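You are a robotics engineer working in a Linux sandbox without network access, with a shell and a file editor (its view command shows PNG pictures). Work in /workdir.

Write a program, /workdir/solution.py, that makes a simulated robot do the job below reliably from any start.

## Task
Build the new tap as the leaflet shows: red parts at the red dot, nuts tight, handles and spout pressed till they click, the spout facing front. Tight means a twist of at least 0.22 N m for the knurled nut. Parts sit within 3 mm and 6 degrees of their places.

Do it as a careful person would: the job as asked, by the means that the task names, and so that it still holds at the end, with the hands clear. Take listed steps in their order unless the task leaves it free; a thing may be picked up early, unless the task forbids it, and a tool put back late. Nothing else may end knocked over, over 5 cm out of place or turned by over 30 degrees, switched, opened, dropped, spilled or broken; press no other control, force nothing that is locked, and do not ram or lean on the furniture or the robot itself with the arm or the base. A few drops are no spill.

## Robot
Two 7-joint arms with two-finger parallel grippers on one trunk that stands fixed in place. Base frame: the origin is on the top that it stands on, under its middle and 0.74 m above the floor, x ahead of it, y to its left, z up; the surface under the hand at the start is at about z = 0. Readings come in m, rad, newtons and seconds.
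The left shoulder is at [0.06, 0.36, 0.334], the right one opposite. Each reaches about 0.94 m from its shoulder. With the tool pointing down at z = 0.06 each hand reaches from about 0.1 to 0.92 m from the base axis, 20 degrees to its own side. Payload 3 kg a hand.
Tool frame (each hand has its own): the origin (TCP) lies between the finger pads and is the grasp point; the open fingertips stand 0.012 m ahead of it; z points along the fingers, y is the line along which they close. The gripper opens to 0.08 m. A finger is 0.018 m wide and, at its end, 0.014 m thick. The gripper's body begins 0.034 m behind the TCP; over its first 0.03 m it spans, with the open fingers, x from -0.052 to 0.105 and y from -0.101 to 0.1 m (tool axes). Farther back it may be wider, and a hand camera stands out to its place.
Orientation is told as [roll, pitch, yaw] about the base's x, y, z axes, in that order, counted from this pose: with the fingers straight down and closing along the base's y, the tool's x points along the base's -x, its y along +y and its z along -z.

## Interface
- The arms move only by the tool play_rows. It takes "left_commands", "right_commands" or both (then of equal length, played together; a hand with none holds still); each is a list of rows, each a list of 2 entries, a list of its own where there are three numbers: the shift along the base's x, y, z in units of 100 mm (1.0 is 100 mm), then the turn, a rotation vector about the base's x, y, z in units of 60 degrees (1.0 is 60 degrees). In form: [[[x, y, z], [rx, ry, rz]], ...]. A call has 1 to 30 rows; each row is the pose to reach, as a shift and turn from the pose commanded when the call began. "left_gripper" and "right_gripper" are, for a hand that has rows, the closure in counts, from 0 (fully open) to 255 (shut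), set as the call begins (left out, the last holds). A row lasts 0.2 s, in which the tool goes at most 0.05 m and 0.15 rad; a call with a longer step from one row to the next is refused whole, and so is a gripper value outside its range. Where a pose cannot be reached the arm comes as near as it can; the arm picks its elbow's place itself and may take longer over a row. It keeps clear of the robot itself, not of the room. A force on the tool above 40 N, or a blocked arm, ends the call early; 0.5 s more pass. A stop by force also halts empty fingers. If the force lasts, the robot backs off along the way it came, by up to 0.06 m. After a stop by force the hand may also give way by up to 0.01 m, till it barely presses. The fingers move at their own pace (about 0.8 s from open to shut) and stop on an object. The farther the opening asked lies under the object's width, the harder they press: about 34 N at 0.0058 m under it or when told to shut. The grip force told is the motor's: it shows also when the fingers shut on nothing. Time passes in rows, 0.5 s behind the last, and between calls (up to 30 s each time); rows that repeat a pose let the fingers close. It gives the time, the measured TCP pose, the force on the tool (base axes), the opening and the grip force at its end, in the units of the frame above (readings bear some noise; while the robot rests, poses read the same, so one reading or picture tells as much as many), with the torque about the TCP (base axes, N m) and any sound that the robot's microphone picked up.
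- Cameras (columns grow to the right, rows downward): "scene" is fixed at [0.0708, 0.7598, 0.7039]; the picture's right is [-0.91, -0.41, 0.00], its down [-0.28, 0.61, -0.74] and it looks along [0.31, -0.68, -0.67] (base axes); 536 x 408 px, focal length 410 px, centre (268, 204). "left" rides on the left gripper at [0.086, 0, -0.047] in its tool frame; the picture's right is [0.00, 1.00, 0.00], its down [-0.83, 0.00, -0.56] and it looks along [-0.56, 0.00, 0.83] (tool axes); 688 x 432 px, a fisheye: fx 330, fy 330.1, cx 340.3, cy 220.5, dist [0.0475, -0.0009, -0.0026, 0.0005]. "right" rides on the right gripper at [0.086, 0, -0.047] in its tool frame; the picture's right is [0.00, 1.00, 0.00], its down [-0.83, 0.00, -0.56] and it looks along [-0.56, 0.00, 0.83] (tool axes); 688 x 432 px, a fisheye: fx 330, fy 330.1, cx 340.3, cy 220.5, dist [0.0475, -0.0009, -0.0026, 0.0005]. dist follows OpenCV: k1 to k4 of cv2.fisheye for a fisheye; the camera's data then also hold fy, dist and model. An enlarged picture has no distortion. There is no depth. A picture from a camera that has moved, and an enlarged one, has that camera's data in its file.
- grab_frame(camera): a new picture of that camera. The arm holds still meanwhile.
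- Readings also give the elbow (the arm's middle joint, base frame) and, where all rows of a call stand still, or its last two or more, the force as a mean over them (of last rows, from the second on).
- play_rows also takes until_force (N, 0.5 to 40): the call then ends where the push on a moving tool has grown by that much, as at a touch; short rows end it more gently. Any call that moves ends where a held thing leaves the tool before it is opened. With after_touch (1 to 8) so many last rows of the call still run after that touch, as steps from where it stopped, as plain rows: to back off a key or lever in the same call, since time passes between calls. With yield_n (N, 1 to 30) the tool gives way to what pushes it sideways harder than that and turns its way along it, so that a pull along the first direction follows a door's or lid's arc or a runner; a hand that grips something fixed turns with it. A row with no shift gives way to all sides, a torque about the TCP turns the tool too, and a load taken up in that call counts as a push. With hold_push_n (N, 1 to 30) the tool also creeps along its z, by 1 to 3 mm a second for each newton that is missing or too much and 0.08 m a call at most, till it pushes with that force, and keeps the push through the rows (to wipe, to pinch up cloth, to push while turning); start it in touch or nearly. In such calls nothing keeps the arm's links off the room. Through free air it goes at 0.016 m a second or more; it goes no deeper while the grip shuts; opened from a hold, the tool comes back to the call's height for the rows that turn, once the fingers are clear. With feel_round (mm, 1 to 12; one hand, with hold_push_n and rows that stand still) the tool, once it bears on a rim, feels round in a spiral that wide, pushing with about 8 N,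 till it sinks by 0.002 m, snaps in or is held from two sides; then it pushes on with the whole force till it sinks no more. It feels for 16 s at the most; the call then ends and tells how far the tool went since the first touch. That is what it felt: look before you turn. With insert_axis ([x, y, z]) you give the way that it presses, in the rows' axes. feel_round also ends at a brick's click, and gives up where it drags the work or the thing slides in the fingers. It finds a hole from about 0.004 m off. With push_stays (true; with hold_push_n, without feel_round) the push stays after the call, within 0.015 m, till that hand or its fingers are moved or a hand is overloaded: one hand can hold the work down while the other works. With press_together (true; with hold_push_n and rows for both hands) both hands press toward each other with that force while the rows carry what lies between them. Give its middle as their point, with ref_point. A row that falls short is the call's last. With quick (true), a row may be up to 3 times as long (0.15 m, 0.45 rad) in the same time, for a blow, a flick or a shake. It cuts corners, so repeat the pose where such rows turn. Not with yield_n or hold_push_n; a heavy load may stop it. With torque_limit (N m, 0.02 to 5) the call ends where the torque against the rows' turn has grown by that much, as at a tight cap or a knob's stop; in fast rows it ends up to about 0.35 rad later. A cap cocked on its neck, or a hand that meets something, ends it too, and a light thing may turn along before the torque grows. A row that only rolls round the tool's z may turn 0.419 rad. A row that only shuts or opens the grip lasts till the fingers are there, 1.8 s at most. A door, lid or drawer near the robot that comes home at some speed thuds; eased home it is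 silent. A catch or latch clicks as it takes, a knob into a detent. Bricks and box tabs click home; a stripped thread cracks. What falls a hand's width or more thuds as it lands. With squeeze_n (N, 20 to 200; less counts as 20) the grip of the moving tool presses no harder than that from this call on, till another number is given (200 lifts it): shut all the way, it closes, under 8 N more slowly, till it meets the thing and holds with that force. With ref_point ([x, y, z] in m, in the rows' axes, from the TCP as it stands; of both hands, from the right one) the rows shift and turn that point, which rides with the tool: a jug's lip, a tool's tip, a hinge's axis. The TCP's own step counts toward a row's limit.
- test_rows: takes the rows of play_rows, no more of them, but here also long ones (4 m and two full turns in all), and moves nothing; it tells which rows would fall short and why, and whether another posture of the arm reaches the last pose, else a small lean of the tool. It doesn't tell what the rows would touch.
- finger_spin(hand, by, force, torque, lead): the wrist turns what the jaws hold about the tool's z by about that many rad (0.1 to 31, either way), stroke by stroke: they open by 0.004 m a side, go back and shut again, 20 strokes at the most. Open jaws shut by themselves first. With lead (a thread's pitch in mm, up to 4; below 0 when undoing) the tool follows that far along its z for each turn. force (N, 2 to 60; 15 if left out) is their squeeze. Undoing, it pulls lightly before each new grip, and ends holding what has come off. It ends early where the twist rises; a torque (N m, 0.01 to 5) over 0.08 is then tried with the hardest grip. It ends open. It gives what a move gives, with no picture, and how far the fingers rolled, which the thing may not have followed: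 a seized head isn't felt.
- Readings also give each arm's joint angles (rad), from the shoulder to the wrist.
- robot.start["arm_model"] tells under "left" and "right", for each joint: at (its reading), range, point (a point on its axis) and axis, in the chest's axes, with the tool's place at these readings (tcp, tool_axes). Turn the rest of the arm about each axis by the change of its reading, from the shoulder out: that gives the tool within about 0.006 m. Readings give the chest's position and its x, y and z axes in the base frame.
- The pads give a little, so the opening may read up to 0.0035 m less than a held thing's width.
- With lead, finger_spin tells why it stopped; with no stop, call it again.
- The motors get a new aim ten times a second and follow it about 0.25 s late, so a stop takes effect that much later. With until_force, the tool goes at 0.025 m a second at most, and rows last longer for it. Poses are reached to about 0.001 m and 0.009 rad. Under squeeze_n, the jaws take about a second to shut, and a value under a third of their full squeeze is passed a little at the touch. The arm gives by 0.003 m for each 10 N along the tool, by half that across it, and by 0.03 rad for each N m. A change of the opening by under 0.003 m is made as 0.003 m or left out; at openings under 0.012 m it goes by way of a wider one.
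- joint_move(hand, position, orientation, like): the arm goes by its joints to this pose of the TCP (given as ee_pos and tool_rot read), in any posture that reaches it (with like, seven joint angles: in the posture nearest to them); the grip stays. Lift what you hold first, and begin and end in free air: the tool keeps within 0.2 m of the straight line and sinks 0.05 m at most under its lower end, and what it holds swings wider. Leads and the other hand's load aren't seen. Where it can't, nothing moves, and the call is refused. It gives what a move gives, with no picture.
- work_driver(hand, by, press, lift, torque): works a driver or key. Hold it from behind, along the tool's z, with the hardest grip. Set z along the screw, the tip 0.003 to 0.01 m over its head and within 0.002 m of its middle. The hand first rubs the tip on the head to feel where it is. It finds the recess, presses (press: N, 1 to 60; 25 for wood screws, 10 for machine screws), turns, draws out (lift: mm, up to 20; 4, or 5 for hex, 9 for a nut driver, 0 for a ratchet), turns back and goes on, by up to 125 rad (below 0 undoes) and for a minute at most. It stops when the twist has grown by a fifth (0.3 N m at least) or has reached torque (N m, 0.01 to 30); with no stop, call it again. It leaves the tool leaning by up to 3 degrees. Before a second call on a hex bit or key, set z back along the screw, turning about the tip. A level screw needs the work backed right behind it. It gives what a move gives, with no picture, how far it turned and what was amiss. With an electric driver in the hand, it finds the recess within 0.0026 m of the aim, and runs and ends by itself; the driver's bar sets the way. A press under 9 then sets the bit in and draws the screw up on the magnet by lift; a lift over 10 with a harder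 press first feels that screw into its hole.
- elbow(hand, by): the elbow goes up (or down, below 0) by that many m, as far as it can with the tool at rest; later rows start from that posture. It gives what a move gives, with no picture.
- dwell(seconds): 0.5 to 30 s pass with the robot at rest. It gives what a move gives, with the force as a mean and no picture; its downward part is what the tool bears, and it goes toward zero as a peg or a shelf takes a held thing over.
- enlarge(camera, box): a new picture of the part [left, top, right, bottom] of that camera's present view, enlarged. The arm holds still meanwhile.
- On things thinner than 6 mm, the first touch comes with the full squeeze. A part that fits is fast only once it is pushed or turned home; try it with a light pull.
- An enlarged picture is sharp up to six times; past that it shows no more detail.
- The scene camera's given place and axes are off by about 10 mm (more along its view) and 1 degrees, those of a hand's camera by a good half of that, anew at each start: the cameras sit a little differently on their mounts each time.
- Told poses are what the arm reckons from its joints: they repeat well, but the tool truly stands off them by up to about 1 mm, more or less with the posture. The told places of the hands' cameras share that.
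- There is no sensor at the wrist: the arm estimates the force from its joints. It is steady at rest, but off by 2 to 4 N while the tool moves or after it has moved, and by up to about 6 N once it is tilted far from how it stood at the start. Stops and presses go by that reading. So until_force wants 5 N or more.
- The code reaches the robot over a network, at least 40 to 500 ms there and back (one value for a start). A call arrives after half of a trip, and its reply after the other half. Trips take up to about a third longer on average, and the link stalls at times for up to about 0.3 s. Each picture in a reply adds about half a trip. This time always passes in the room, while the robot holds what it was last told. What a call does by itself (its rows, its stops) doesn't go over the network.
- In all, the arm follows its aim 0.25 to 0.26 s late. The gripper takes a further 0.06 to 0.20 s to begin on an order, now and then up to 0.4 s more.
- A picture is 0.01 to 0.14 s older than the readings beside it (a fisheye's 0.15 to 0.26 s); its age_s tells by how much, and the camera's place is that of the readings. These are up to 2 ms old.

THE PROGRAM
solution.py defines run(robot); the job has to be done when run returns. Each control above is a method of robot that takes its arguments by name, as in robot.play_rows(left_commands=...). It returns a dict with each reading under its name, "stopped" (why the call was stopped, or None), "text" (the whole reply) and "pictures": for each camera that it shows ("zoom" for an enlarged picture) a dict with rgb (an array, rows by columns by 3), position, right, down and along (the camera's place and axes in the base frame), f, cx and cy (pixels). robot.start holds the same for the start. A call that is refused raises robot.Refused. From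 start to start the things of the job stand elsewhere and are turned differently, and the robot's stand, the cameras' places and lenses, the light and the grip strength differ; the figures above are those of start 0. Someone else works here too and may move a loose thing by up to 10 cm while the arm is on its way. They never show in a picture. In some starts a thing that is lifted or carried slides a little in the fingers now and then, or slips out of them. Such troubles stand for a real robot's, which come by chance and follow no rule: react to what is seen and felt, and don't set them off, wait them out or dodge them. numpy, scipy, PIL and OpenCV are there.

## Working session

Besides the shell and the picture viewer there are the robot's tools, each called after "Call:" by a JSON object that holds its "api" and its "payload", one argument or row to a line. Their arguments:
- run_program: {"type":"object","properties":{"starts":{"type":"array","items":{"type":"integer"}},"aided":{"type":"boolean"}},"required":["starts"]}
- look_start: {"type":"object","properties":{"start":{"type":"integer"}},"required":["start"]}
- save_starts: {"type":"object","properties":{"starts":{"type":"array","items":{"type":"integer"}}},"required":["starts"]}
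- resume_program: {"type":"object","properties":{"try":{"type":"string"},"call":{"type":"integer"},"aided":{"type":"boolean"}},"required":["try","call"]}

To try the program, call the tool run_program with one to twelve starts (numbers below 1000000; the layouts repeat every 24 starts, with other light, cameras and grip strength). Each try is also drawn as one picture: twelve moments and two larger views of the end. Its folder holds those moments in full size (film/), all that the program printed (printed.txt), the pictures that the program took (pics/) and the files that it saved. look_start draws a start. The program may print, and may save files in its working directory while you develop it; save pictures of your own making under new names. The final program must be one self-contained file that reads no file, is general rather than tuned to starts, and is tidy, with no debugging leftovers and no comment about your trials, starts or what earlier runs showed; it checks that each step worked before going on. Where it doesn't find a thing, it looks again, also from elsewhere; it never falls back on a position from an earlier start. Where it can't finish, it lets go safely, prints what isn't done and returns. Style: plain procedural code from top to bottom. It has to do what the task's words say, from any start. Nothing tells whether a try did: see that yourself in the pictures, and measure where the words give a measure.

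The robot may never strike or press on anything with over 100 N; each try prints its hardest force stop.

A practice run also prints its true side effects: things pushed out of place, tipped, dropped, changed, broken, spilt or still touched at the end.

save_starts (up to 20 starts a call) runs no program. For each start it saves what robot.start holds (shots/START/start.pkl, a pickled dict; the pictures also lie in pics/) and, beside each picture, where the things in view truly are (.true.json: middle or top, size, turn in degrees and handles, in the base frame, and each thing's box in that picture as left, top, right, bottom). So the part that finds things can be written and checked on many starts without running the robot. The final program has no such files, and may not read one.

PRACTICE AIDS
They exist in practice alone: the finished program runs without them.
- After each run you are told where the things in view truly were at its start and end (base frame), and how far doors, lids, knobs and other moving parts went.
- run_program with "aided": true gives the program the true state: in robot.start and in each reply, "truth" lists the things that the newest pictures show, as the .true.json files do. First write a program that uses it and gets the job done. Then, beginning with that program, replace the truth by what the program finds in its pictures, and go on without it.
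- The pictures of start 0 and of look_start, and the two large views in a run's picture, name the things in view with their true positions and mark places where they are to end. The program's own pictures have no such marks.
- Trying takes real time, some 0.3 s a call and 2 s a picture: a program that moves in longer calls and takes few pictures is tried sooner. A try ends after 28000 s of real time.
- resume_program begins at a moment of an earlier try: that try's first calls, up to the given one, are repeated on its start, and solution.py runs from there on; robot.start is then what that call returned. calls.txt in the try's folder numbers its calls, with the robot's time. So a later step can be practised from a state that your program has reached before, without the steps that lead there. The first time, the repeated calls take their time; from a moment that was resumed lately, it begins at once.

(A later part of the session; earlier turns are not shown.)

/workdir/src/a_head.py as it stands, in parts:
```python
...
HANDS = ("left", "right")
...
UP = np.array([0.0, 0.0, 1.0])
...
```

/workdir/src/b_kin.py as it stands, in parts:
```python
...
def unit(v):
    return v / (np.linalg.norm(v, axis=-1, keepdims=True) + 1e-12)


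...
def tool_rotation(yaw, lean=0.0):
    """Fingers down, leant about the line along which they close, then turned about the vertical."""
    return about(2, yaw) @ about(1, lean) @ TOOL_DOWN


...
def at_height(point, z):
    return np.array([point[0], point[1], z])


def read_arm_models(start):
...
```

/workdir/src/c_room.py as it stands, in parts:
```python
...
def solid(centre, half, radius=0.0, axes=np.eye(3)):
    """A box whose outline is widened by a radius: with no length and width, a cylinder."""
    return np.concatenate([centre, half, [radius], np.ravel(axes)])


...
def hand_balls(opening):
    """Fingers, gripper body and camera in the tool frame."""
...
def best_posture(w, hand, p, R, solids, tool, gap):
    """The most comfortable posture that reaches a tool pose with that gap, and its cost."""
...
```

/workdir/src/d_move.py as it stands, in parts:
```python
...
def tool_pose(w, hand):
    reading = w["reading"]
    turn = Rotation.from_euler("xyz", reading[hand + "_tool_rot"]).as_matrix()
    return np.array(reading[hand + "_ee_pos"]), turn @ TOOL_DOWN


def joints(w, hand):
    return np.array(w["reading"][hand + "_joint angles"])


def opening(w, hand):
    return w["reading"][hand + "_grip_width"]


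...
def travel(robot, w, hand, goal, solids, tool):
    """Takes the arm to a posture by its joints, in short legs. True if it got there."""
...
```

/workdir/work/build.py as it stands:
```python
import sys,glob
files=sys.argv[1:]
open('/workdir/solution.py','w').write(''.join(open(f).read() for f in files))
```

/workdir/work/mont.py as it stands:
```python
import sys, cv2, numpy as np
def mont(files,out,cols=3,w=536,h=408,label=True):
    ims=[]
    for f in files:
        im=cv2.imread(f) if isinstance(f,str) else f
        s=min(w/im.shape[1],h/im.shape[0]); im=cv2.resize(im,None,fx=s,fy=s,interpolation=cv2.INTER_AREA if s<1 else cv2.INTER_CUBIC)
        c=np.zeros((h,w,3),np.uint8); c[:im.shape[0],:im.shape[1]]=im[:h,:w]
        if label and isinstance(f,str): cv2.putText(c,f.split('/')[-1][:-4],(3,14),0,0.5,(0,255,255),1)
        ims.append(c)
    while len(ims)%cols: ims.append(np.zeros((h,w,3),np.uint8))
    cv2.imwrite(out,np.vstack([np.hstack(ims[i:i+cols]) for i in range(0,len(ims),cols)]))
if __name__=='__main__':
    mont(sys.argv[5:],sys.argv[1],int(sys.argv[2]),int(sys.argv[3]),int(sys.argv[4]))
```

View /workdir/work/m.png

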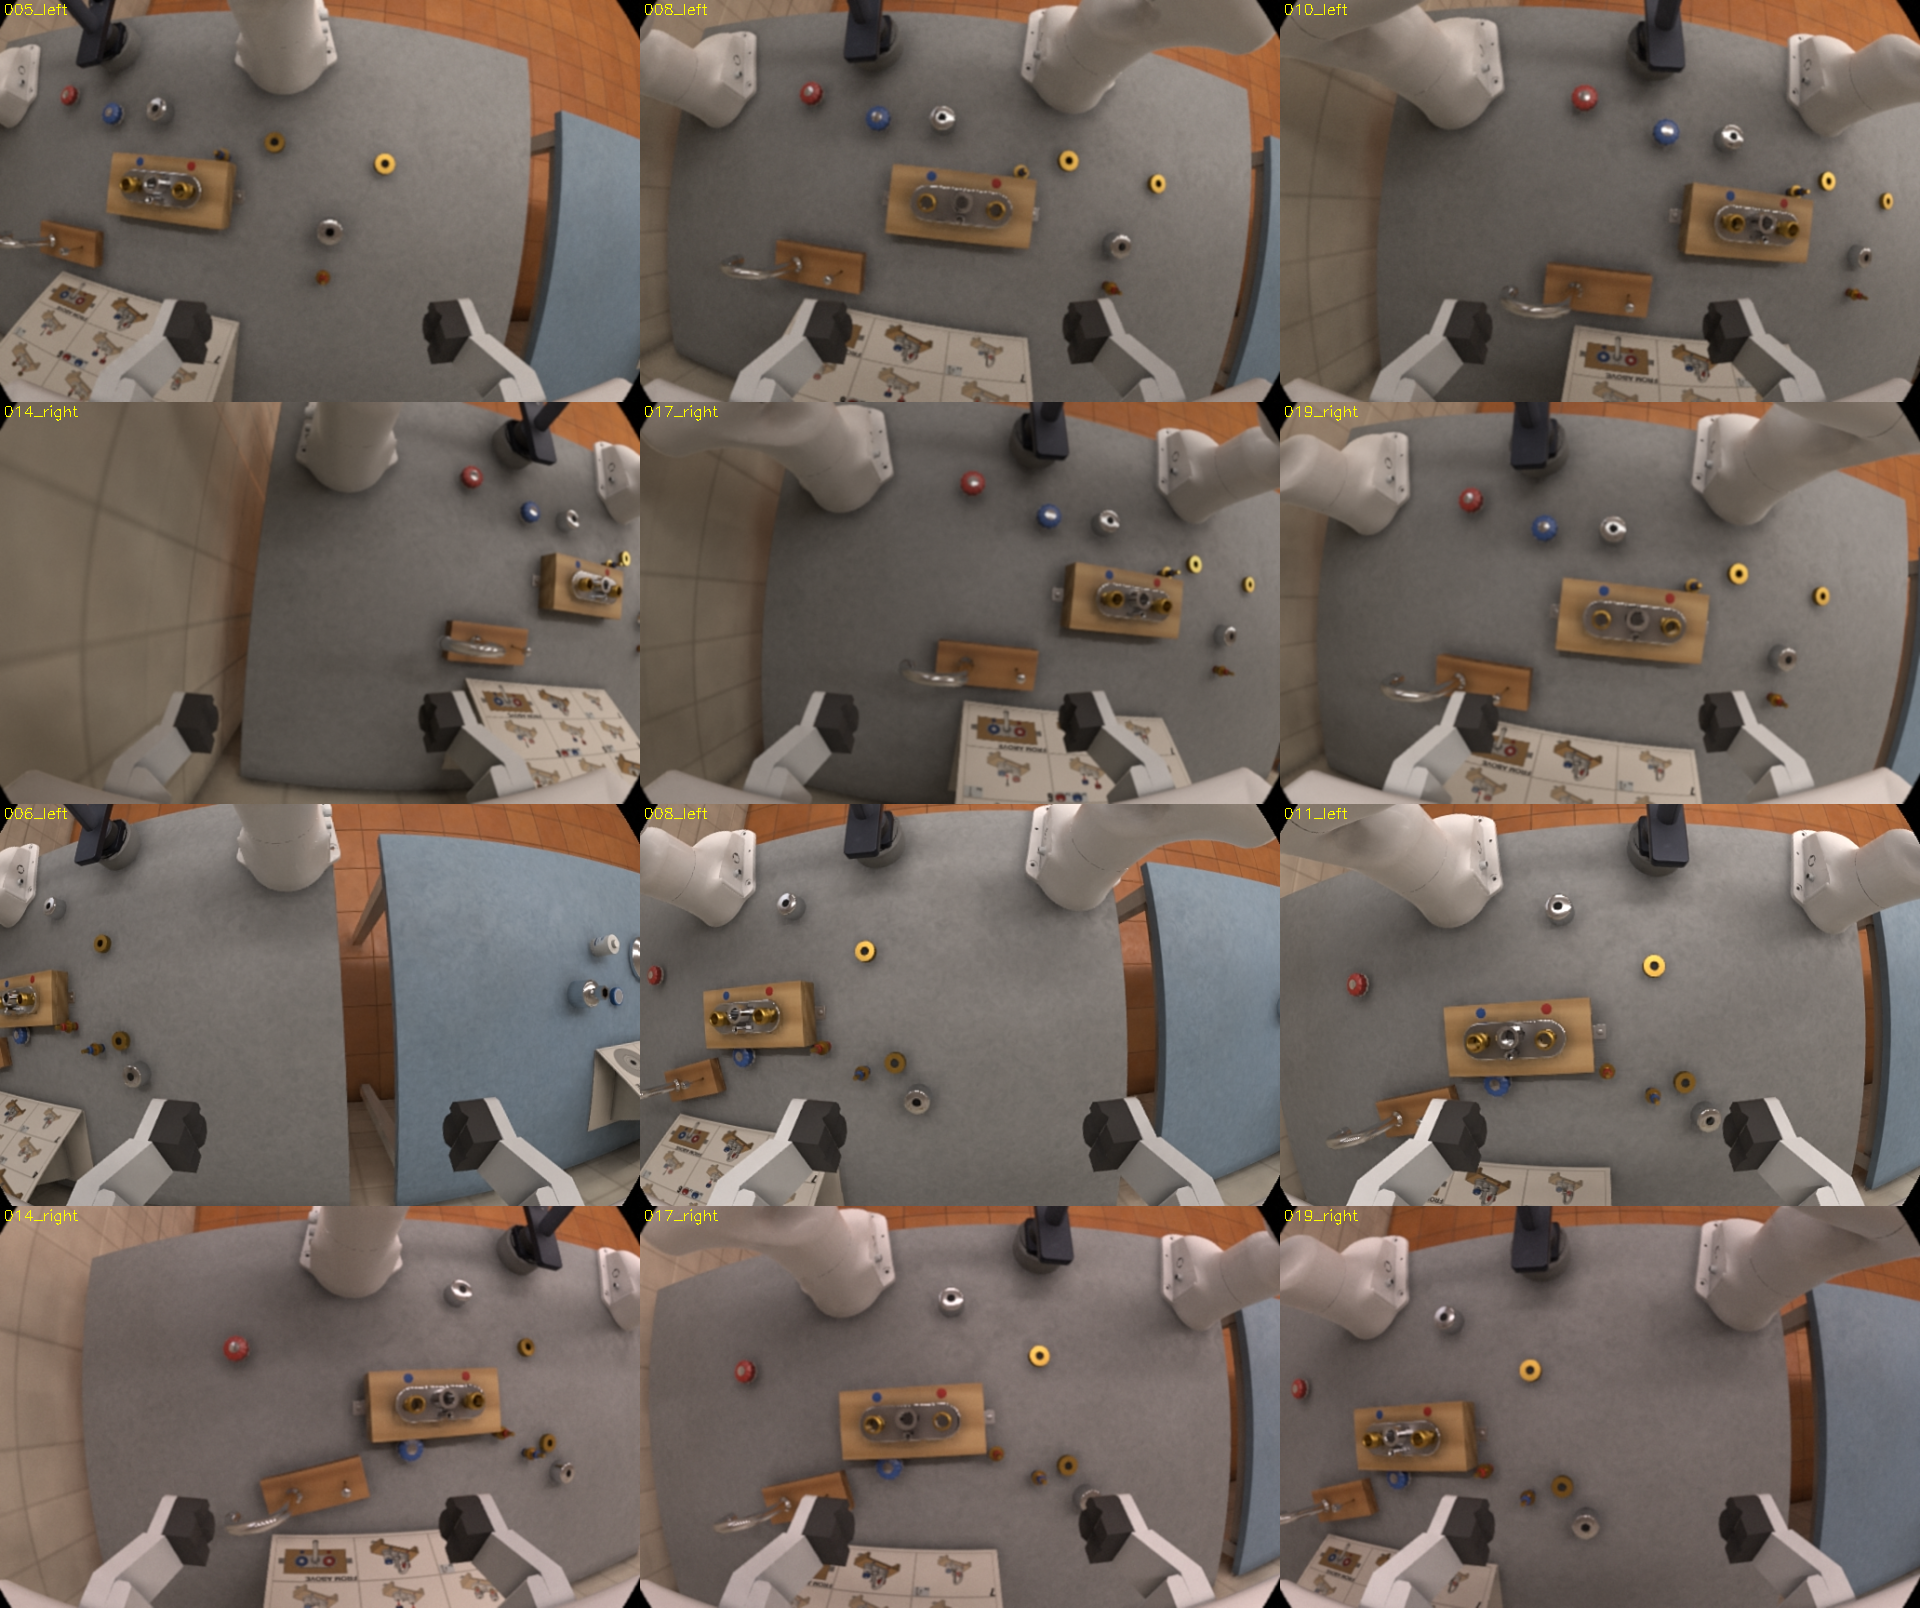

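```bash
cd /workdir && cat > src/e_view.py <<'E'


# ---------------------------------------------------------------------------------------------
# Pictures and the calibration of the hand cameras on the two dots
# ---------------------------------------------------------------------------------------------

CAMERA_PLACE = np.array([0.086, 0.0, -0.047])
CAMERA_AXES = np.array([[0.0, -0.827, -0.5622], [1.0, 0.0, 0.0], [0.0, -0.5622, 0.827]])
STAND_TOP = 0.05
DOT_RADIUS = 0.008
DOT_SPACING = 0.1016


def photograph(robot, w, hand, point, reach):
    """An enlarged picture that shows at least `reach` around a point."""
    p, R = tool_pose(w, hand)
    lens = robot.start["pictures"][hand] if hand in robot.start["pictures"] else w["lens"]
    ray = (R @ CAMERA_AXES).T @ (point - p - R @ CAMERA_PLACE)
    middle = [lens["cx"], lens["cy"]] + lens["f"] * unit(ray[:2]) * np.arccos(unit(ray)[2])
    half = np.clip(lens["f"] * np.arctan(reach / np.linalg.norm(ray)), 40, 200)
    middle = np.clip(middle, half, np.array(lens["rgb"].shape[1::-1]) - half)
    box = np.concatenate([middle - half, middle + half]).astype(int).tolist()
    picture = robot.enlarge(camera=hand, box=box)["pictures"]["zoom"]
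    rgb = picture["rgb"].astype(np.float32)
    white = w["white"].setdefault(hand, table_tint(rgb))
    view = {"hand": hand, "rgb": rgb / white, "tool": (p, R), "opening": opening(w, hand),
            "lens": np.array([[picture["f"], 0, picture["cx"]], [0, picture["f"], picture["cy"]], [0, 0, 1]]),
            "told": (np.array(picture["position"]), np.array([picture[k] for k in ("right", "down", "along")]).T)}
    return remount(view, w["mounts"][hand])


def table_tint(rgb):
    """The colour of the grey table, which fills most of a picture from above, at a brightness of 100."""
    return np.median((rgb / (rgb.mean(2, keepdims=True) + 1))[::4, ::4], (0, 1)) * np.median(rgb) / 100


def remount(view, mount):
    """Sets the camera's true place and axes from the told ones and the mount's error."""
    eye, axes = view["told"]
    view["eye"], view["axes"] = eye + axes @ mount[:3], axes @ Rotation.from_rotvec(mount[3:]).as_matrix()
    return view


def project(view, points):
    ahead = (points - view["eye"]) @ view["axes"] @ view["lens"].T
    return ahead[..., :2] / np.maximum(ahead[..., 2:], 1e-3)


def top_view(view, image, corner, z, shape, pixel):
    """The image as it falls on a level plane: columns run along x and rows along y from a corner."""
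    plane = np.array([[pixel, 0, 0], [0, pixel, 0], at_height(corner, z) - view["eye"]]).T
    return cv2.warpPerspective(image, view["lens"] @ view["axes"].T @ plane, shape,
                               flags=cv2.INTER_LINEAR | cv2.WARP_INVERSE_MAP)


def ramp(value, low, high):
    return np.clip((value - low) / (high - low), 0, 1)


def colour_map(rgb, colour):
    """How much each pixel has of a colour, from 0 to 1."""
    r, g, b = np.moveaxis(rgb / (rgb.sum(-1, keepdims=True) + 15), -1, 0)
    if colour == "red":
        return ramp(r - g - 1.5 * np.maximum(g - b, 0), 0.03, 0.17)
    if colour == "blue":
        return ramp(b - r, 0.04, 0.16)
    return ramp(g - b, 0.05, 0.12)


def dots_near(view, colour, centre, reach, pixel):
    """Whole dots of a colour on the stand's top, within reach of a point."""
    corner, size = centre[:2] - reach, int(2 * reach / pixel)
    flat = top_view(view, view["rgb"], corner, STAND_TOP, (size, size), pixel)
    tone = flat[..., 0] - 2 * flat[..., 1] if colour == "red" else flat[..., 2] - flat[..., 0]
    count, labels, stats, middles = cv2.connectedComponentsWithStats((colour_map(flat, colour) > 0.5).astype(np.uint8))
    angles = np.arange(48) * np.pi / 24
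    circle = np.stack([np.cos(angles), np.sin(angles)], 1)
    radii = np.linspace(0.7, 1.3, 25) * DOT_RADIUS / pixel
    found = []
    for i in range(1, count):
        if 0.7 < stats[i, 4] / (np.pi * (DOT_RADIUS / pixel) ** 2) < 1.3:
            spokes = sample(tone, middles[i] + circle[:, None] * radii[:, None])
            inside, outside = spokes[:, :3].mean(), spokes[:, -3:].mean(1, keepdims=True)
            rim = radii[0] + ((spokes - outside) / (inside - outside + 1e-6)).mean(1) * (radii[-1] - radii[0])
            offset = 2 * (circle * rim[:, None]).mean(0)
            wood = sample(colour_map(flat, "brass"), middles[i] + circle * radii[-1]).mean()
            if np.std(rim - circle @ offset) * pixel < 0.0004 and wood > 0.6:
                found.append(at_height(corner + (middles[i] + offset) * pixel, STAND_TOP))
    return found


def sample(image, pixels):
    """Image values at an array of (column, row); 0 outside."""
    flat = pixels.reshape(-1, 1, 2).astype(np.float32)
    values = [cv2.remap(image, flat[i:i + 30000], None, cv2.INTER_LINEAR) for i in range(0, len(flat), 30000)]
    return np.concatenate(values).reshape(pixels.shape[:-1] + image.shape[2:])


def find_dots(views):
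    """The red and the blue dot, from the first picture that shows such a pair."""
    for view in views:
        reds, blues = (dots_near(view, c, view["eye"], 0.4, 0.0007) for c in ("red", "blue"))
        for red in reds:
            for blue in blues:
                if abs(np.linalg.norm(red - blue) - DOT_SPACING) < 0.007:
                    return np.array([red, blue])
    return None


def sight_dots(view, dots):
    """(view, which dot, pixel) for each dot that the picture shows whole."""
    return [(view, i, project(view, found)) for i, colour in enumerate(("red", "blue"))
            for found in dots_near(view, colour, dots[i], 0.04, 0.0002)[:1]]


def calibrate(sightings, dots):
    """Fits a camera's mount and the dots to the sightings. Gives mount, dots and the misfit."""
    def misfit(x):
        places = [at_height(x[6:8], STAND_TOP), at_height(x[8:10], STAND_TOP)]
        errors = [(project(remount(view, x[:6]), places[i]) - pixel)
                  * np.linalg.norm(places[i] - view["eye"]) / view["lens"][0, 0] for view, i, pixel in sightings]
        return np.concatenate(errors + [x[:3] * 0.03, x[3:6] * 0.01]) * 1000

    fit = least_squares(misfit, np.concatenate([np.zeros(6), dots[:, :2].ravel()]), loss="soft_l1", f_scale=0.5)
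    x = fit.x
    return x[:6], np.array([at_height(x[6:8], STAND_TOP), at_height(x[8:], STAND_TOP)]), np.std(fit.fun) / 1000
E
cat > work/exp16.py <<'E'

import pickle
PARKED = np.array([0.0, -0.41, 0.0, 1.32, 0.0, 2.23, 0.0])
def goto(robot,w,hand,poses,solids,tool):
    found=[best_posture(w,hand,p,R,solids,tool,0.015) for p,R in poses]
    q,c=min(found,key=lambda a:a[1])
    return q is not None and travel(robot,w,hand,q,solids,tool)
def run(robot):
    w={"arms":read_arm_models(robot.start),"reading":robot.start,"clicked":False,"rest":{h:PARKED for h in HANDS},"white":{},"mounts":{h:np.zeros(6) for h in HANDS}}
    w["aim"]={h:tool_pose(w,h) for h in HANDS}
    solids=[solid([0.3,0,0],[1,1,0.17]),solid([0.8,0,0],[0.33,1,0.27]),solid([1.0,0,0],[0.4,1,1.0])]
    tool=hand_balls(0.08); data={'survey':[],'cal':[],'white':w['white']}; dots=None
    w["rest"]["left"]=joints(w,"left")
    travel(robot,w,"right",PARKED,solids,tool); w["rest"]["left"]=PARKED
    for hand,sg in (("left",1),("right",-1)):
        views=[]
        for cam in ((0.3,-0.12*sg,0.55),(0.3,0.42*sg,0.55),(0.3,0.16*sg,0.55)):
            R=tool_rotation(0,0.4); p=np.array(cam)-R@CAMERA_PLACE
            if goto(robot,w,hand,[(p,R)],solids,tool): views.append(photograph(robot,w,hand,at_height(cam,0),0.34))
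        data['survey']+=views
        if dots is None: dots=find_dots(views)
        if dots is not None:
            mid=dots.mean(0); seen=[s for v in views for s in sight_dots(v,dots)]; cal=[]
            for yaw,lean,dist in ((0,0.0,0.26),(1.5,0.0,0.26),(3.0,0.0,0.26),(1.5,0.9,0.27),(-1.5,0.9,0.27),(-1.5,0,0.26),(-1.5,0,0.38),(-1.5,0.3,0.28)):
                R=tool_rotation(-sg*yaw,lean); p=mid-R@(CAMERA_PLACE+dist*CAMERA_AXES[:,2]) if lean else mid+UP*(dist-0.1)
                if goto(robot,w,hand,[(p,R)],solids,tool):
                    cal.append(photograph(robot,w,hand,mid,0.1)); seen+=sight_dots(cal[-1],dots)
            data['cal']+=cal
            w["mounts"][hand],d,err=calibrate(seen,dots)
            print(hand,len(views),len(cal),len(seen),np.round(w["mounts"][hand]*1000,1),np.round(d[:,:2].ravel()*1000,1),round(err*1000,2))
        travel(robot,w,hand,PARKED,solids,tool)
    data['mounts']=w['mounts']
    for v in data['survey']+data['cal']: v['rgb']=np.round(v['rgb']*w['white'][v['hand']]).astype(np.uint8)
    pickle.dump(data,open("data.pkl","wb"))
E
python3 work/build.py src/[a-e]_*.py work/exp16.py; python3 -c "
import pickle; s=pickle.load(open('shots/3/start.pkl','rb')); print({k:(v if k!='rgb' else v.shape) for k,v in s['pictures']['left'].items()})"
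```

```text
{'position': array([0.5544, 0.121 , 0.3461]), 'right': array([-1.3e-03,  1.0e+00,  4.0e-04]), 'down': array([8.268e-01, 8.000e-04, 5.625e-01]), 'along': array([ 0.5625,  0.001 , -0.8268]), 'f': 330.0, 'cx': 340.3, 'cy': 220.5, 'fy': 330.1, 'dist': array([ 0.0475, -0.0009, -0.0026,  0.0005]), 'model': 'fisheye', 'age_s': 0.232, 'rgb': (432, 688, 3)}
```

Call:
{"api": "run_program", "payload": {
  "starts": [41]
}}

```text
start 41: the program ran to its end; ended at 28 s after 18 calls; force stops 0; side effects: none; picture: runs/016_start41/film.png
truly, at the start (base frame, m): red valve middle [0.373, -0.089, 0.03], turned 66.0 degrees; chrome shroud middle [0.458, 0.078, 0.018], turned 76.0 degrees; blue valve middle [0.414, -0.016, 0.03], turned 176.0 degrees; chrome shroud middle [0.115, -0.163, 0.018], turned -72.0 degrees; lift rod middle [0.45, -0.381, 0.046], turned -76.0 degrees; knurled nut middle [0.208, -0.012, 0.008], turned -123.0 degrees; red tap handle middle [0.226, -0.561, 0.016], turned -76.0 degrees; knurled nut middle [0.397, 0.039, 0.008], turned -80.0 degrees; blue tap handle middle [0.395, -0.267, 0.016], turned -115.0 degrees; curved spout middle [0.48, -0.506, 0.083], turned 14.0 degrees; parts block middle [0.46, -0.428, 0.014], turned -76.0 degrees; leaflet middle [0.646, -0.293, 0.133], turned -90.0 degrees
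truly, at the end (base frame, m): red valve middle [0.373, -0.089, 0.03], turned 66.0 degrees; chrome shroud middle [0.458, 0.078, 0.018], turned 76.0 degrees; blue valve middle [0.414, -0.016, 0.03], turned 176.0 degrees; chrome shroud middle [0.115, -0.163, 0.018], turned -72.0 degrees; lift rod middle [0.45, -0.381, 0.046], turned -76.0 degrees; knurled nut middle [0.208, -0.012, 0.008], turned -123.0 degrees; red tap handle middle [0.226, -0.561, 0.016], turned -76.0 degrees; knurled nut middle [0.397, 0.039, 0.008], turned -80.0 degrees; blue tap handle middle [0.395, -0.267, 0.016], turned -115.0 degrees; curved spout middle [0.48, -0.506, 0.083], turned 14.0 degrees
```

```bash
cd /workdir && cat > work/dev.py <<'E'
import glob,pickle,sys,json,time,numpy as np,cv2
np.set_printoptions(precision=4,suppress=True,linewidth=200)
for _f in sorted(glob.glob('/workdir/src/[a-y]_*.py')): exec(compile(open(_f).read(),_f,'exec'))
sys.path.insert(0,'/workdir/work')
from mont import mont
LAY={int(k):v for k,v in json.load(open('/workdir/work/layouts.json')).items()}
def load(path):
    d=pickle.load(open(path,'rb'))
    for k in d:
        if isinstance(d[k],list):
            for v in d[k]:
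                if isinstance(v,dict) and 'rgb' in v:
                    v['rgb']=v['rgb'].astype(np.float32)/d['white'][v['hand']]; remount(v,d['mounts'][v['hand']])
    return d
def bgr(rgb,k=1.2): return np.ascontiguousarray(np.clip(rgb[...,::-1]*k,0,255).astype(np.uint8))
E
cat > /tmp/t.py <<'E'
exec(open('/workdir/work/dev.py').read())
d=load('runs/016_start41/data.pkl'); print(d['white'])
ims=[]
for v in d['survey'][:3]:
    print(v['lens'][0], v['lens'][1],v['rgb'].dtype)
    ims.append(bgr(v['rgb']))
for v in d['survey'][:3]:
    ims.append(bgr(np.stack([colour_map(v['rgb'],c) for c in ('red','brass','blue')],-1)*255))
    print([dots_near(v,c,v['eye'],0.4,0.0007) for c in ('red','blue')])
mont(ims,'work/m.png',3,640,640)
E
python3 /tmp/t.py
```

```text
{'left': array([1.1379, 1.0762, 1.0243], dtype=float32), 'right': array([1.1947, 1.0726, 1.0321], dtype=float32)}
[483.5   0.  345.7] [  0.  483.5 427.9] float32
[481.8   0.  346.9] [  0.  481.8 427.7] float32
[483.5   0.  345.7] [  0.  483.5 427.9] float32
[[], []]
[[], []]
[[array([ 0.2684, -0.1754,  0.05  ])], []]
```

View /workdir/work/m.png

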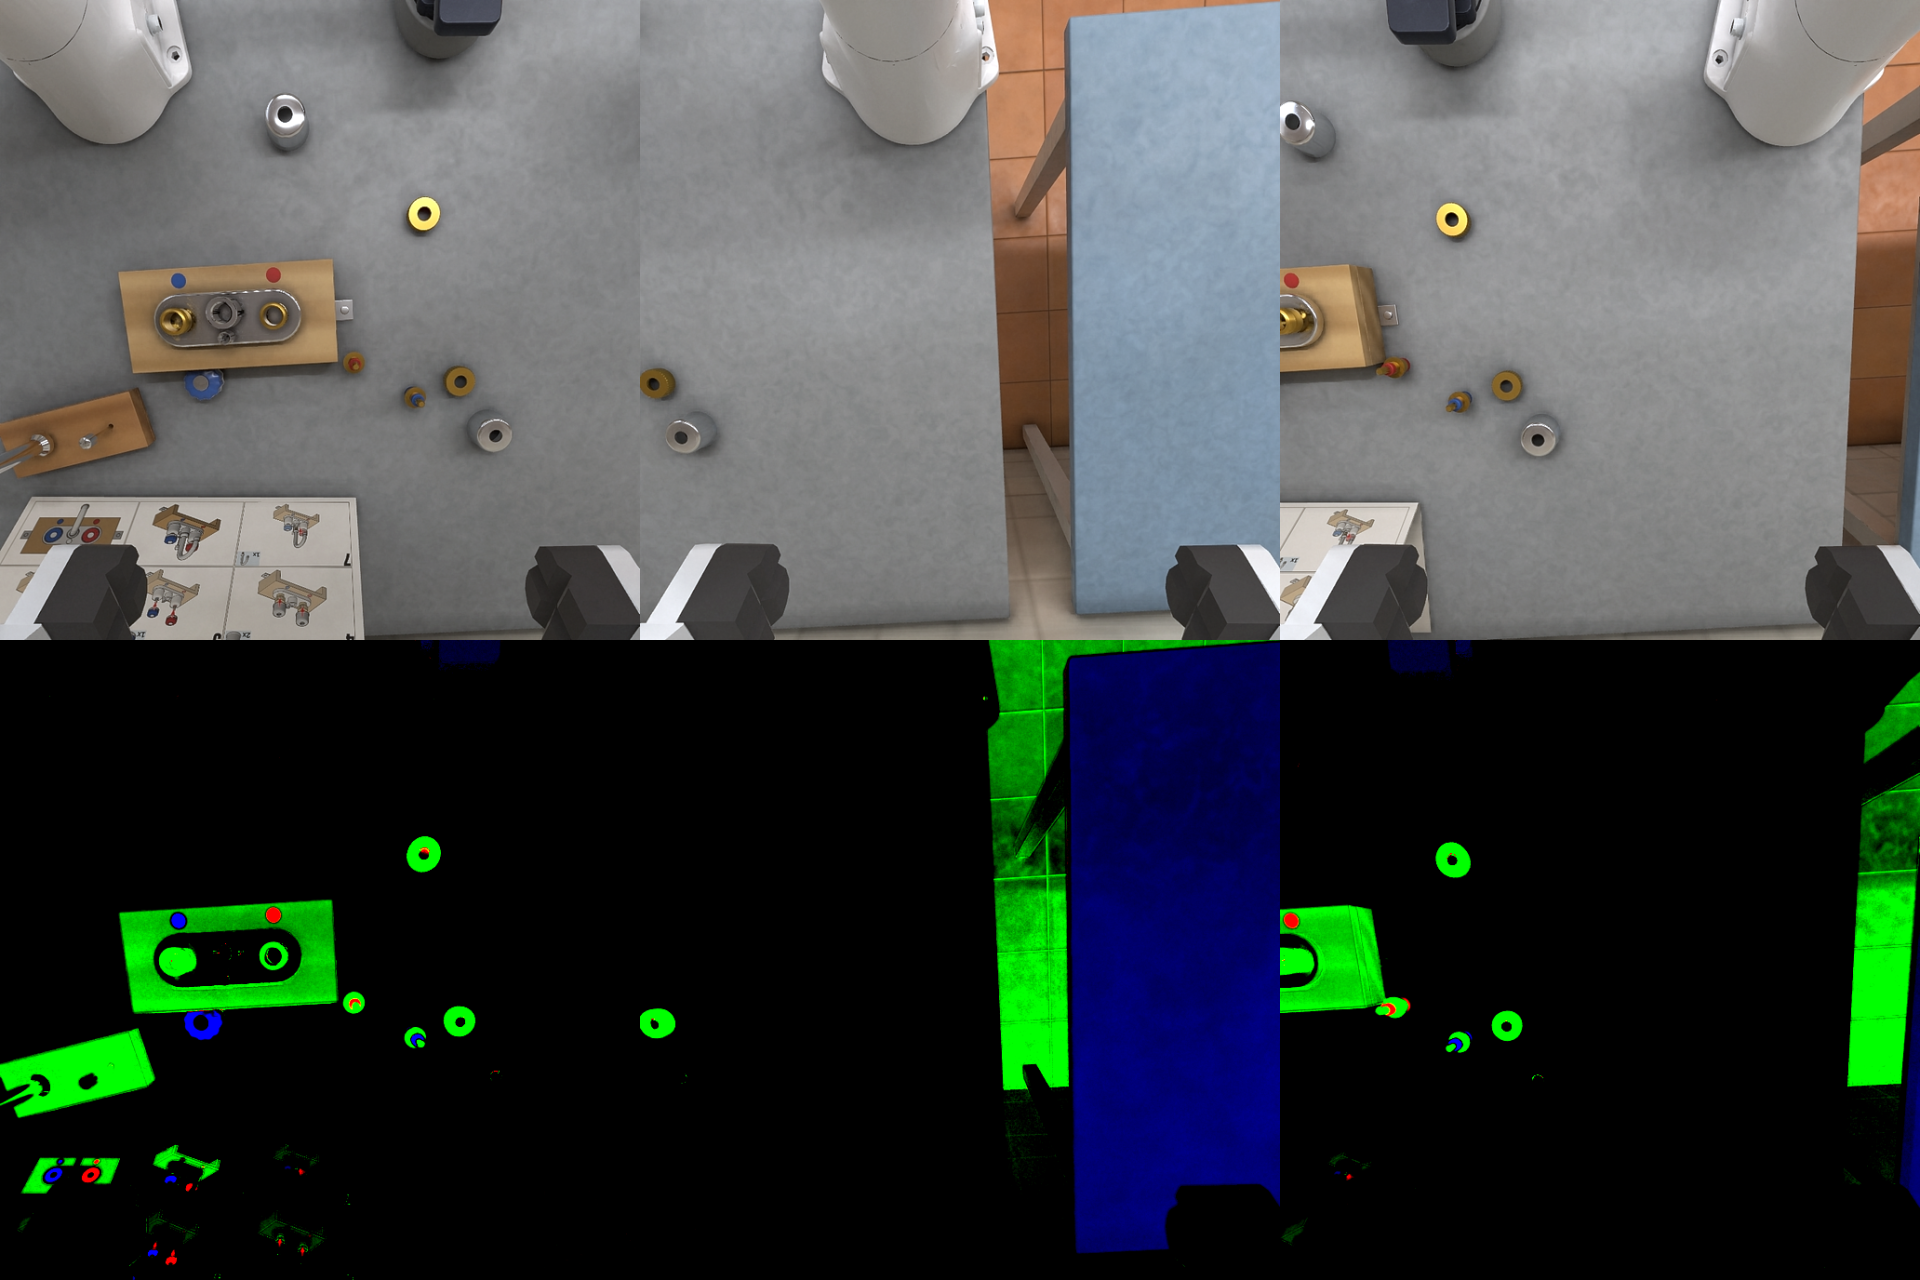

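```bash
cd /workdir && sed -i 's/return ramp(g - b, 0.05, 0.12)/return ramp(g - b, 0.035, 0.09)/; s/ and wood > 0.6:/ and wood > 0.3:/; s/robot.start\["pictures"\]\[hand\] if hand in robot.start\["pictures"\] else w\["lens"\]/w["lenses"][hand]/' src/e_view.py && sed -i 's/"white":{},/"white":{},"lenses":robot.start["pictures"],/' work/exp16.py && python3 /tmp/t.py && python3 work/build.py src/[a-e]_*.py work/exp16.py
```

```text
{'left': array([1.1379, 1.0762, 1.0243], dtype=float32), 'right': array([1.1947, 1.0726, 1.0321], dtype=float32)}
[483.5   0.  345.7] [  0.  483.5 427.9] float32
[481.8   0.  346.9] [  0.  481.8 427.7] float32
[483.5   0.  345.7] [  0.  483.5 427.9] float32
[[array([ 0.2635, -0.1719,  0.05  ])], [array([ 0.2695, -0.2744,  0.05  ])]]
[[], []]
[[array([ 0.2684, -0.1754,  0.05  ])], []]
```

Call:
{"api": "run_program", "payload": {
  "starts": [41,26,30,34,40,44,25,43],
  "aided": true
}}

```text
start 41: the program ran to its end; ended at 57 s after 38 calls; force stops 0; side effects: none; picture: runs/017_start41/film.png
truly, at the start (base frame, m): red valve middle [0.373, -0.089, 0.03], turned 66.0 degrees; chrome shroud middle [0.458, 0.078, 0.018], turned 76.0 degrees; blue valve middle [0.414, -0.016, 0.03], turned 176.0 degrees; chrome shroud middle [0.115, -0.163, 0.018], turned -72.0 degrees; lift rod middle [0.45, -0.381, 0.046], turned -76.0 degrees; knurled nut middle [0.208, -0.012, 0.008], turned -123.0 degrees; red tap handle middle [0.226, -0.561, 0.016], turned -76.0 degrees; knurled nut middle [0.397, 0.039, 0.008], turned -80.0 degrees; blue tap handle middle [0.395, -0.267, 0.016], turned -115.0 degrees; curved spout middle [0.48, -0.506, 0.083], turned 14.0 degrees; parts block middle [0.46, -0.428, 0.014],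 turned -76.0 degrees; leaflet middle [0.646, -0.293, 0.133], turned -90.0 degrees
truly, at the end (base frame, m): red valve middle [0.373, -0.089, 0.03], turned 66.0 degrees; chrome shroud middle [0.458, 0.078, 0.018], turned 76.0 degrees; blue valve middle [0.414, -0.016, 0.03], turned 176.0 degrees; chrome shroud middle [0.115, -0.163, 0.018], turned -72.0 degrees; lift rod middle [0.45, -0.381, 0.046], turned -76.0 degrees; knurled nut middle [0.208, -0.012, 0.008], turned -123.0 degrees; red tap handle middle [0.226, -0.561, 0.016], turned -76.0 degrees; knurled nut middle [0.397, 0.039, 0.008], turned -80.0 degrees; blue tap handle middle [0.395, -0.267, 0.016], turned -115.0 degrees; curved spout middle [0.48, -0.506, 0.083], turned 14.0 degrees
left 3 6 15 [-1.7  3.   6.7 -5.9 -7.2  1.3] [ 274.5 -177.3  280.  -279.1] 0.29
right 3 2 9 [-1.3  1.7  1.6  1.  -6.1  1.6] [ 274.  -178.1  279.2 -279.2] 0.3

start 26: the program ran to its end; ended at 92 s after 63 calls; force stops 0; side effects: none; picture: runs/017_start26/film.png
truly, at the start (base frame, m): red valve middle [0.33, 0.381, 0.03], turned -83.0 degrees; chrome shroud middle [0.188, -0.084, 0.018], turned 68.0 degrees; blue valve middle [0.527, 0.278, 0.03], turned -95.0 degrees; chrome shroud middle [0.175, 0.128, 0.018], turned 120.0 degrees; lift rod middle [0.394, -0.184, 0.046], turned -126.0 degrees; knurled nut middle [0.358, 0.125, 0.008], turned 0.0 degrees; red tap handle middle [0.149, -0.247, 0.016], turned -69.0 degrees; knurled nut middle [0.189, 0.28, 0.008], turned -129.0 degrees; blue tap handle middle [0.366, -0.061, 0.016], turned -119.0 degrees; curved spout middle [0.318, -0.288, 0.083], turned -35.0 degrees; leaflet middle [0.585, 0.001, 0.133], turned -91.0 degrees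; parts block middle [0.364, -0.222, 0.014], turned -125.0 degrees
truly, at the end (base frame, m): red valve middle [0.33, 0.381, 0.03], turned -83.0 degrees; chrome shroud middle [0.188, -0.084, 0.018], turned 68.0 degrees; blue valve middle [0.527, 0.278, 0.03], turned -95.0 degrees; chrome shroud middle [0.175, 0.128, 0.018], turned 120.0 degrees; lift rod middle [0.394, -0.184, 0.046], turned -126.0 degrees; knurled nut middle [0.358, 0.125, 0.008], turned 0.0 degrees; red tap handle middle [0.149, -0.247, 0.016], turned -69.0 degrees; knurled nut middle [0.189, 0.28, 0.008], turned -129.0 degrees; blue tap handle middle [0.366, -0.061, 0.016], turned -119.0 degrees; curved spout middle [0.318, -0.288, 0.083], turned -35.0 degrees
left 3 8 20 [ 7.5 -0.7  3.6 -5.8 -1.3  2. ] [235.7  46.4 227.4 -54.4] 0.55
right 3 7 18 [-3.   0.9 12.2  6.2 -1.4 -0.3] [235.6  46.9 227.7 -54.9] 0.18

start 30: the program ran to its end; ended at 68 s after 45 calls; force stops 0; side effects: none; picture: runs/017_start30/film.png
truly, at the start (base frame, m): red valve middle [0.351, -0.071, 0.03], turned 146.0 degrees; chrome shroud middle [0.218, 0.123, 0.018], turned 74.0 degrees; blue valve middle [0.145, 0.072, 0.03], turned 78.0 degrees; chrome shroud middle [0.326, 0.164, 0.018], turned -43.0 degrees; lift rod middle [0.423, -0.403, 0.046], turned -93.0 degrees; knurled nut middle [0.347, -0.007, 0.008], turned -116.0 degrees; red tap handle middle [0.24, -0.53, 0.016], turned -61.0 degrees; knurled nut middle [0.441, 0.051, 0.008], turned 131.0 degrees; blue tap handle middle [0.239, -0.436, 0.016], turned -126.0 degrees; curved spout middle [0.415, -0.532, 0.083], turned -3.0 degrees; parts block middle [0.419, -0.452, 0.014], turned -93.0 degrees; leaflet middle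 [0.575, -0.301, 0.133], turned -89.0 degrees
truly, at the end (base frame, m): red valve middle [0.351, -0.071, 0.03], turned 146.0 degrees; chrome shroud middle [0.218, 0.123, 0.018], turned 74.0 degrees; blue valve middle [0.145, 0.072, 0.03], turned 78.0 degrees; chrome shroud middle [0.326, 0.164, 0.018], turned -43.0 degrees; lift rod middle [0.423, -0.403, 0.046], turned -93.0 degrees; knurled nut middle [0.347, -0.007, 0.008], turned -116.0 degrees; red tap handle middle [0.24, -0.53, 0.016], turned -61.0 degrees; knurled nut middle [0.441, 0.051, 0.008], turned 131.0 degrees; blue tap handle middle [0.239, -0.436, 0.016], turned -126.0 degrees; curved spout middle [0.415, -0.532, 0.083], turned -3.0 degrees
left 3 7 17 [ 3.5 -2.9  3.3 -3.5  1.9  0.6] [ 240.5 -137.3  241.8 -239.4] 0.55
right 3 2 9 [ 0.9 -7.9  0.8 -1.7 -0.5 -8.1] [ 241.2 -135.9  242.8 -238.3] 0.15

start 34: the program ran to its end; ended at 110 s after 58 calls; force stops 0; side effects: none; picture: runs/017_start34/film.png
truly, at the start (base frame, m): red valve middle [0.239, 0.217, 0.03], turned -87.0 degrees; chrome shroud middle [0.543, 0.235, 0.018], turned 168.0 degrees; blue valve middle [0.149, -0.071, 0.03], turned 93.0 degrees; chrome shroud middle [0.124, 0.185, 0.018], turned -1.0 degrees; lift rod middle [0.341, -0.266, 0.046], turned -87.0 degrees; knurled nut middle [0.173, 0.038, 0.008], turned 39.0 degrees; red tap handle middle [0.197, -0.272, 0.016], turned -77.0 degrees; knurled nut middle [0.283, 0.155, 0.008], turned -20.0 degrees; blue tap handle middle [0.153, -0.171, 0.016], turned -61.0 degrees; curved spout middle [0.347, -0.395, 0.083], turned 4.0 degrees; leaflet middle [0.492, -0.072, 0.133], turned -87.0 degrees; parts block middle [0.342, -0.315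, 0.014], turned -86.0 degrees
truly, at the end (base frame, m): red valve middle [0.239, 0.217, 0.03], turned -87.0 degrees; chrome shroud middle [0.543, 0.235, 0.018], turned 168.0 degrees; blue valve middle [0.149, -0.071, 0.03], turned 93.0 degrees; chrome shroud middle [0.124, 0.185, 0.018], turned -1.0 degrees; lift rod middle [0.341, -0.266, 0.046], turned -87.0 degrees; knurled nut middle [0.173, 0.038, 0.008], turned 39.0 degrees; red tap handle middle [0.197, -0.272, 0.016], turned -77.0 degrees; knurled nut middle [0.283, 0.155, 0.008], turned -20.0 degrees; blue tap handle middle [0.153, -0.171, 0.016], turned -61.0 degrees; curved spout middle [0.347, -0.395, 0.083], turned 4.0 degrees
left 3 7 18 [ 1.6  4.9  6.7 -0.8  1.6  6.4] [ 237.5  -16.9  249.  -118.5] 0.13
right 3 6 17 [-4.1  1.1  6.6 -2.5 -1.4 -2.8] [ 237.4  -16.2  249.1 -117.8] 0.19

start 40: the program ran to its end; ended at 125 s after 68 calls; force stops 0; side effects: none; picture: runs/017_start40/film.png
truly, at the start (base frame, m): red valve middle [0.106, 0.218, 0.03], turned -38.0 degrees; chrome shroud middle [0.559, 0.371, 0.018], turned -105.0 degrees; blue valve middle [0.412, 0.308, 0.03], turned -73.0 degrees; chrome shroud middle [0.179, 0.43, 0.018], turned 66.0 degrees; lift rod middle [0.434, -0.061, 0.046], turned -111.0 degrees; knurled nut middle [0.239, 0.167, 0.008], turned -52.0 degrees; red tap handle middle [0.174, -0.159, 0.016], turned 77.0 degrees; knurled nut middle [0.322, 0.332, 0.008], turned -105.0 degrees; blue tap handle middle [0.135, -0.022, 0.016], turned -7.0 degrees; curved spout middle [0.387, -0.182, 0.083], turned -21.0 degrees; leaflet middle [0.615, 0.051, 0.133], turned -94.0 degrees; parts block middle [0.416, -0.106, 0.014], turned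 -111.0 degrees
truly, at the end (base frame, m): red valve middle [0.106, 0.218, 0.03], turned -38.0 degrees; chrome shroud middle [0.559, 0.371, 0.018], turned -105.0 degrees; blue valve middle [0.412, 0.308, 0.03], turned -73.0 degrees; chrome shroud middle [0.179, 0.43, 0.018], turned 66.0 degrees; lift rod middle [0.434, -0.061, 0.046], turned -111.0 degrees; knurled nut middle [0.239, 0.167, 0.008], turned -52.0 degrees; red tap handle middle [0.174, -0.159, 0.016], turned 77.0 degrees; knurled nut middle [0.322, 0.332, 0.008], turned -105.0 degrees; blue tap handle middle [0.135, -0.022, 0.016], turned -7.0 degrees; curved spout middle [0.387, -0.182, 0.083], turned -21.0 degrees
left 3 8 21 [ 7.3 -4.8 -5.5 -2.8 -2.6  1.2] [272.6 104.9 272.9   2.6] 0.17
right 3 8 20 [ 3.4  0.2  2.4 -1.8  1.1  6.8] [273.  104.8 273.2   2.6] 0.19

start 44: the program ran to its end; ended at 101 s after 68 calls; force stops 0; side effects: none; picture: runs/017_start44/film.png
truly, at the start (base frame, m): red valve middle [0.226, 0.295, 0.03], turned 129.0 degrees; chrome shroud middle [0.037, 0.221, 0.018], turned -78.0 degrees; blue valve middle [0.359, 0.354, 0.03], turned -156.0 degrees; chrome shroud middle [0.453, 0.308, 0.018], turned -41.0 degrees; lift rod middle [0.373, -0.187, 0.046], turned -99.0 degrees; knurled nut middle [0.288, 0.196, 0.008], turned -83.0 degrees; red tap handle middle [0.204, -0.267, 0.016], turned -105.0 degrees; knurled nut middle [0.287, 0.353, 0.008], turned 112.0 degrees; blue tap handle middle [0.158, -0.155, 0.016], turned 175.0 degrees; curved spout middle [0.352, -0.314, 0.083], turned -9.0 degrees; leaflet middle [0.561, 0.011, 0.133], turned -97.0 degrees; parts block middle [0.364, -0.235, 0.014], turned -99.0 degrees
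truly, at the end (base frame, m): red valve middle [0.226, 0.295, 0.03], turned 129.0 degrees; chrome shroud middle [0.037, 0.221, 0.018], turned -78.0 degrees; blue valve middle [0.359, 0.354, 0.03], turned -156.0 degrees; chrome shroud middle [0.453, 0.308, 0.018], turned -41.0 degrees; lift rod middle [0.373, -0.187, 0.046], turned -99.0 degrees; knurled nut middle [0.288, 0.196, 0.008], turned -83.0 degrees; red tap handle middle [0.204, -0.267, 0.016], turned -105.0 degrees; knurled nut middle [0.287, 0.353, 0.008], turned 112.0 degrees; blue tap handle middle [0.158, -0.155, 0.016], turned 175.0 degrees; curved spout middle [0.352, -0.314, 0.083], turned -9.0 degrees
left 3 8 20 [  6.2  -0.1 -13.4 -13.6   7.3   1.1] [233.8  35.2 234.6 -67.2] 0.45
right 3 8 20 [-4.4 -6.3  5.5  4.3  4.7  1.8] [233.6  34.2 234.6 -67.7] 0.4

start 25: the program ran to its end; ended at 84 s after 52 calls; force stops 0; side effects: none; picture: runs/017_start25/film.png
truly, at the start (base frame, m): red valve middle [0.204, -0.167, 0.03], turned 123.0 degrees; chrome shroud middle [0.349, 0.265, 0.018], turned -109.0 degrees; blue valve middle [0.16, 0.164, 0.03], turned -172.0 degrees; chrome shroud middle [0.493, 0.089, 0.018], turned 95.0 degrees; lift rod middle [0.445, -0.319, 0.046], turned -111.0 degrees; knurled nut middle [0.267, 0.035, 0.008], turned -89.0 degrees; red tap handle middle [0.294, -0.43, 0.016], turned -77.0 degrees; knurled nut middle [0.196, 0.232, 0.008], turned 42.0 degrees; blue tap handle middle [0.28, -0.334, 0.016], turned 118.0 degrees; curved spout middle [0.397, -0.439, 0.083], turned -21.0 degrees; parts block middle [0.426, -0.364, 0.014], turned -111.0 degrees; leaflet middle [0.665, -0.235, 0.133], turned -84.0 degrees
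truly, at the end (base frame, m): red valve middle [0.204, -0.167, 0.03], turned 123.0 degrees; chrome shroud middle [0.349, 0.265, 0.018], turned -109.0 degrees; blue valve middle [0.16, 0.164, 0.03], turned -172.0 degrees; chrome shroud middle [0.493, 0.089, 0.018], turned 95.0 degrees; lift rod middle [0.445, -0.319, 0.046], turned -111.0 degrees; knurled nut middle [0.267, 0.035, 0.008], turned -89.0 degrees; red tap handle middle [0.294, -0.43, 0.016], turned -77.0 degrees; knurled nut middle [0.196, 0.232, 0.008], turned 42.0 degrees; blue tap handle middle [0.28, -0.334, 0.016], turned 118.0 degrees; curved spout middle [0.397, -0.439, 0.083], turned -21.0 degrees
left 3 6 15 [ 5.5 -3.7 -3.9 -4.2  6.9 -3.8] [ 279.5  -82.9  287.  -184.7] 0.14
right 3 7 19 [ 1.4  0.  -4.9 -2.7 -4.8  7.3] [ 279.9  -82.7  287.7 -184.8] 0.3

start 43: the program ran to its end; ended at 99 s after 63 calls; force stops 0; side effects: none; picture: runs/017_start43/film.png
truly, at the start (base frame, m): red valve middle [0.397, 0.273, 0.03], turned -129.0 degrees; blue valve middle [0.319, 0.493, 0.03], turned 80.0 degrees; chrome shroud middle [0.18, 0.432, 0.018], turned -125.0 degrees; lift rod middle [0.401, 0.0, 0.046], turned -118.0 degrees; knurled nut middle [0.268, 0.299, 0.008], turned 137.0 degrees; knurled nut middle [0.357, 0.355, 0.008], turned 89.0 degrees; blue tap handle middle [0.247, -0.173, 0.016], turned 1.0 degrees; curved spout middle [0.34, -0.114, 0.083], turned -27.0 degrees; leaflet middle [0.593, 0.093, 0.133], turned -90.0 degrees; parts block middle [0.378, -0.042, 0.014], turned -117.0 degrees
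truly, at the end (base frame, m): red valve middle [0.397, 0.273, 0.03], turned -129.0 degrees; chrome shroud middle [0.109, 0.014, 0.018], turned -32.0 degrees; blue valve middle [0.319, 0.493, 0.03], turned 80.0 degrees; chrome shroud middle [0.18, 0.432, 0.018], turned -125.0 degrees; lift rod middle [0.401, 0.0, 0.046], turned -118.0 degrees; knurled nut middle [0.268, 0.299, 0.008], turned 137.0 degrees; red tap handle middle [0.143, -0.158, 0.016], turned -68.0 degrees; knurled nut middle [0.357, 0.355, 0.008], turned 89.0 degrees; blue tap handle middle [0.247, -0.173, 0.016], turned 1.0 degrees; curved spout middle [0.34, -0.114, 0.083], turned -27.0 degrees
left 3 7 19 [ 3.2 -6.2  4.1  3.9  1.1  3.8] [235.1 156.9 235.2  54.4] 0.45
right 3 7 18 [-3.2 -6.9 -6.7  2.9 -4.3 -7.8] [234.8 156.7 235.2  54.8] 0.24
```

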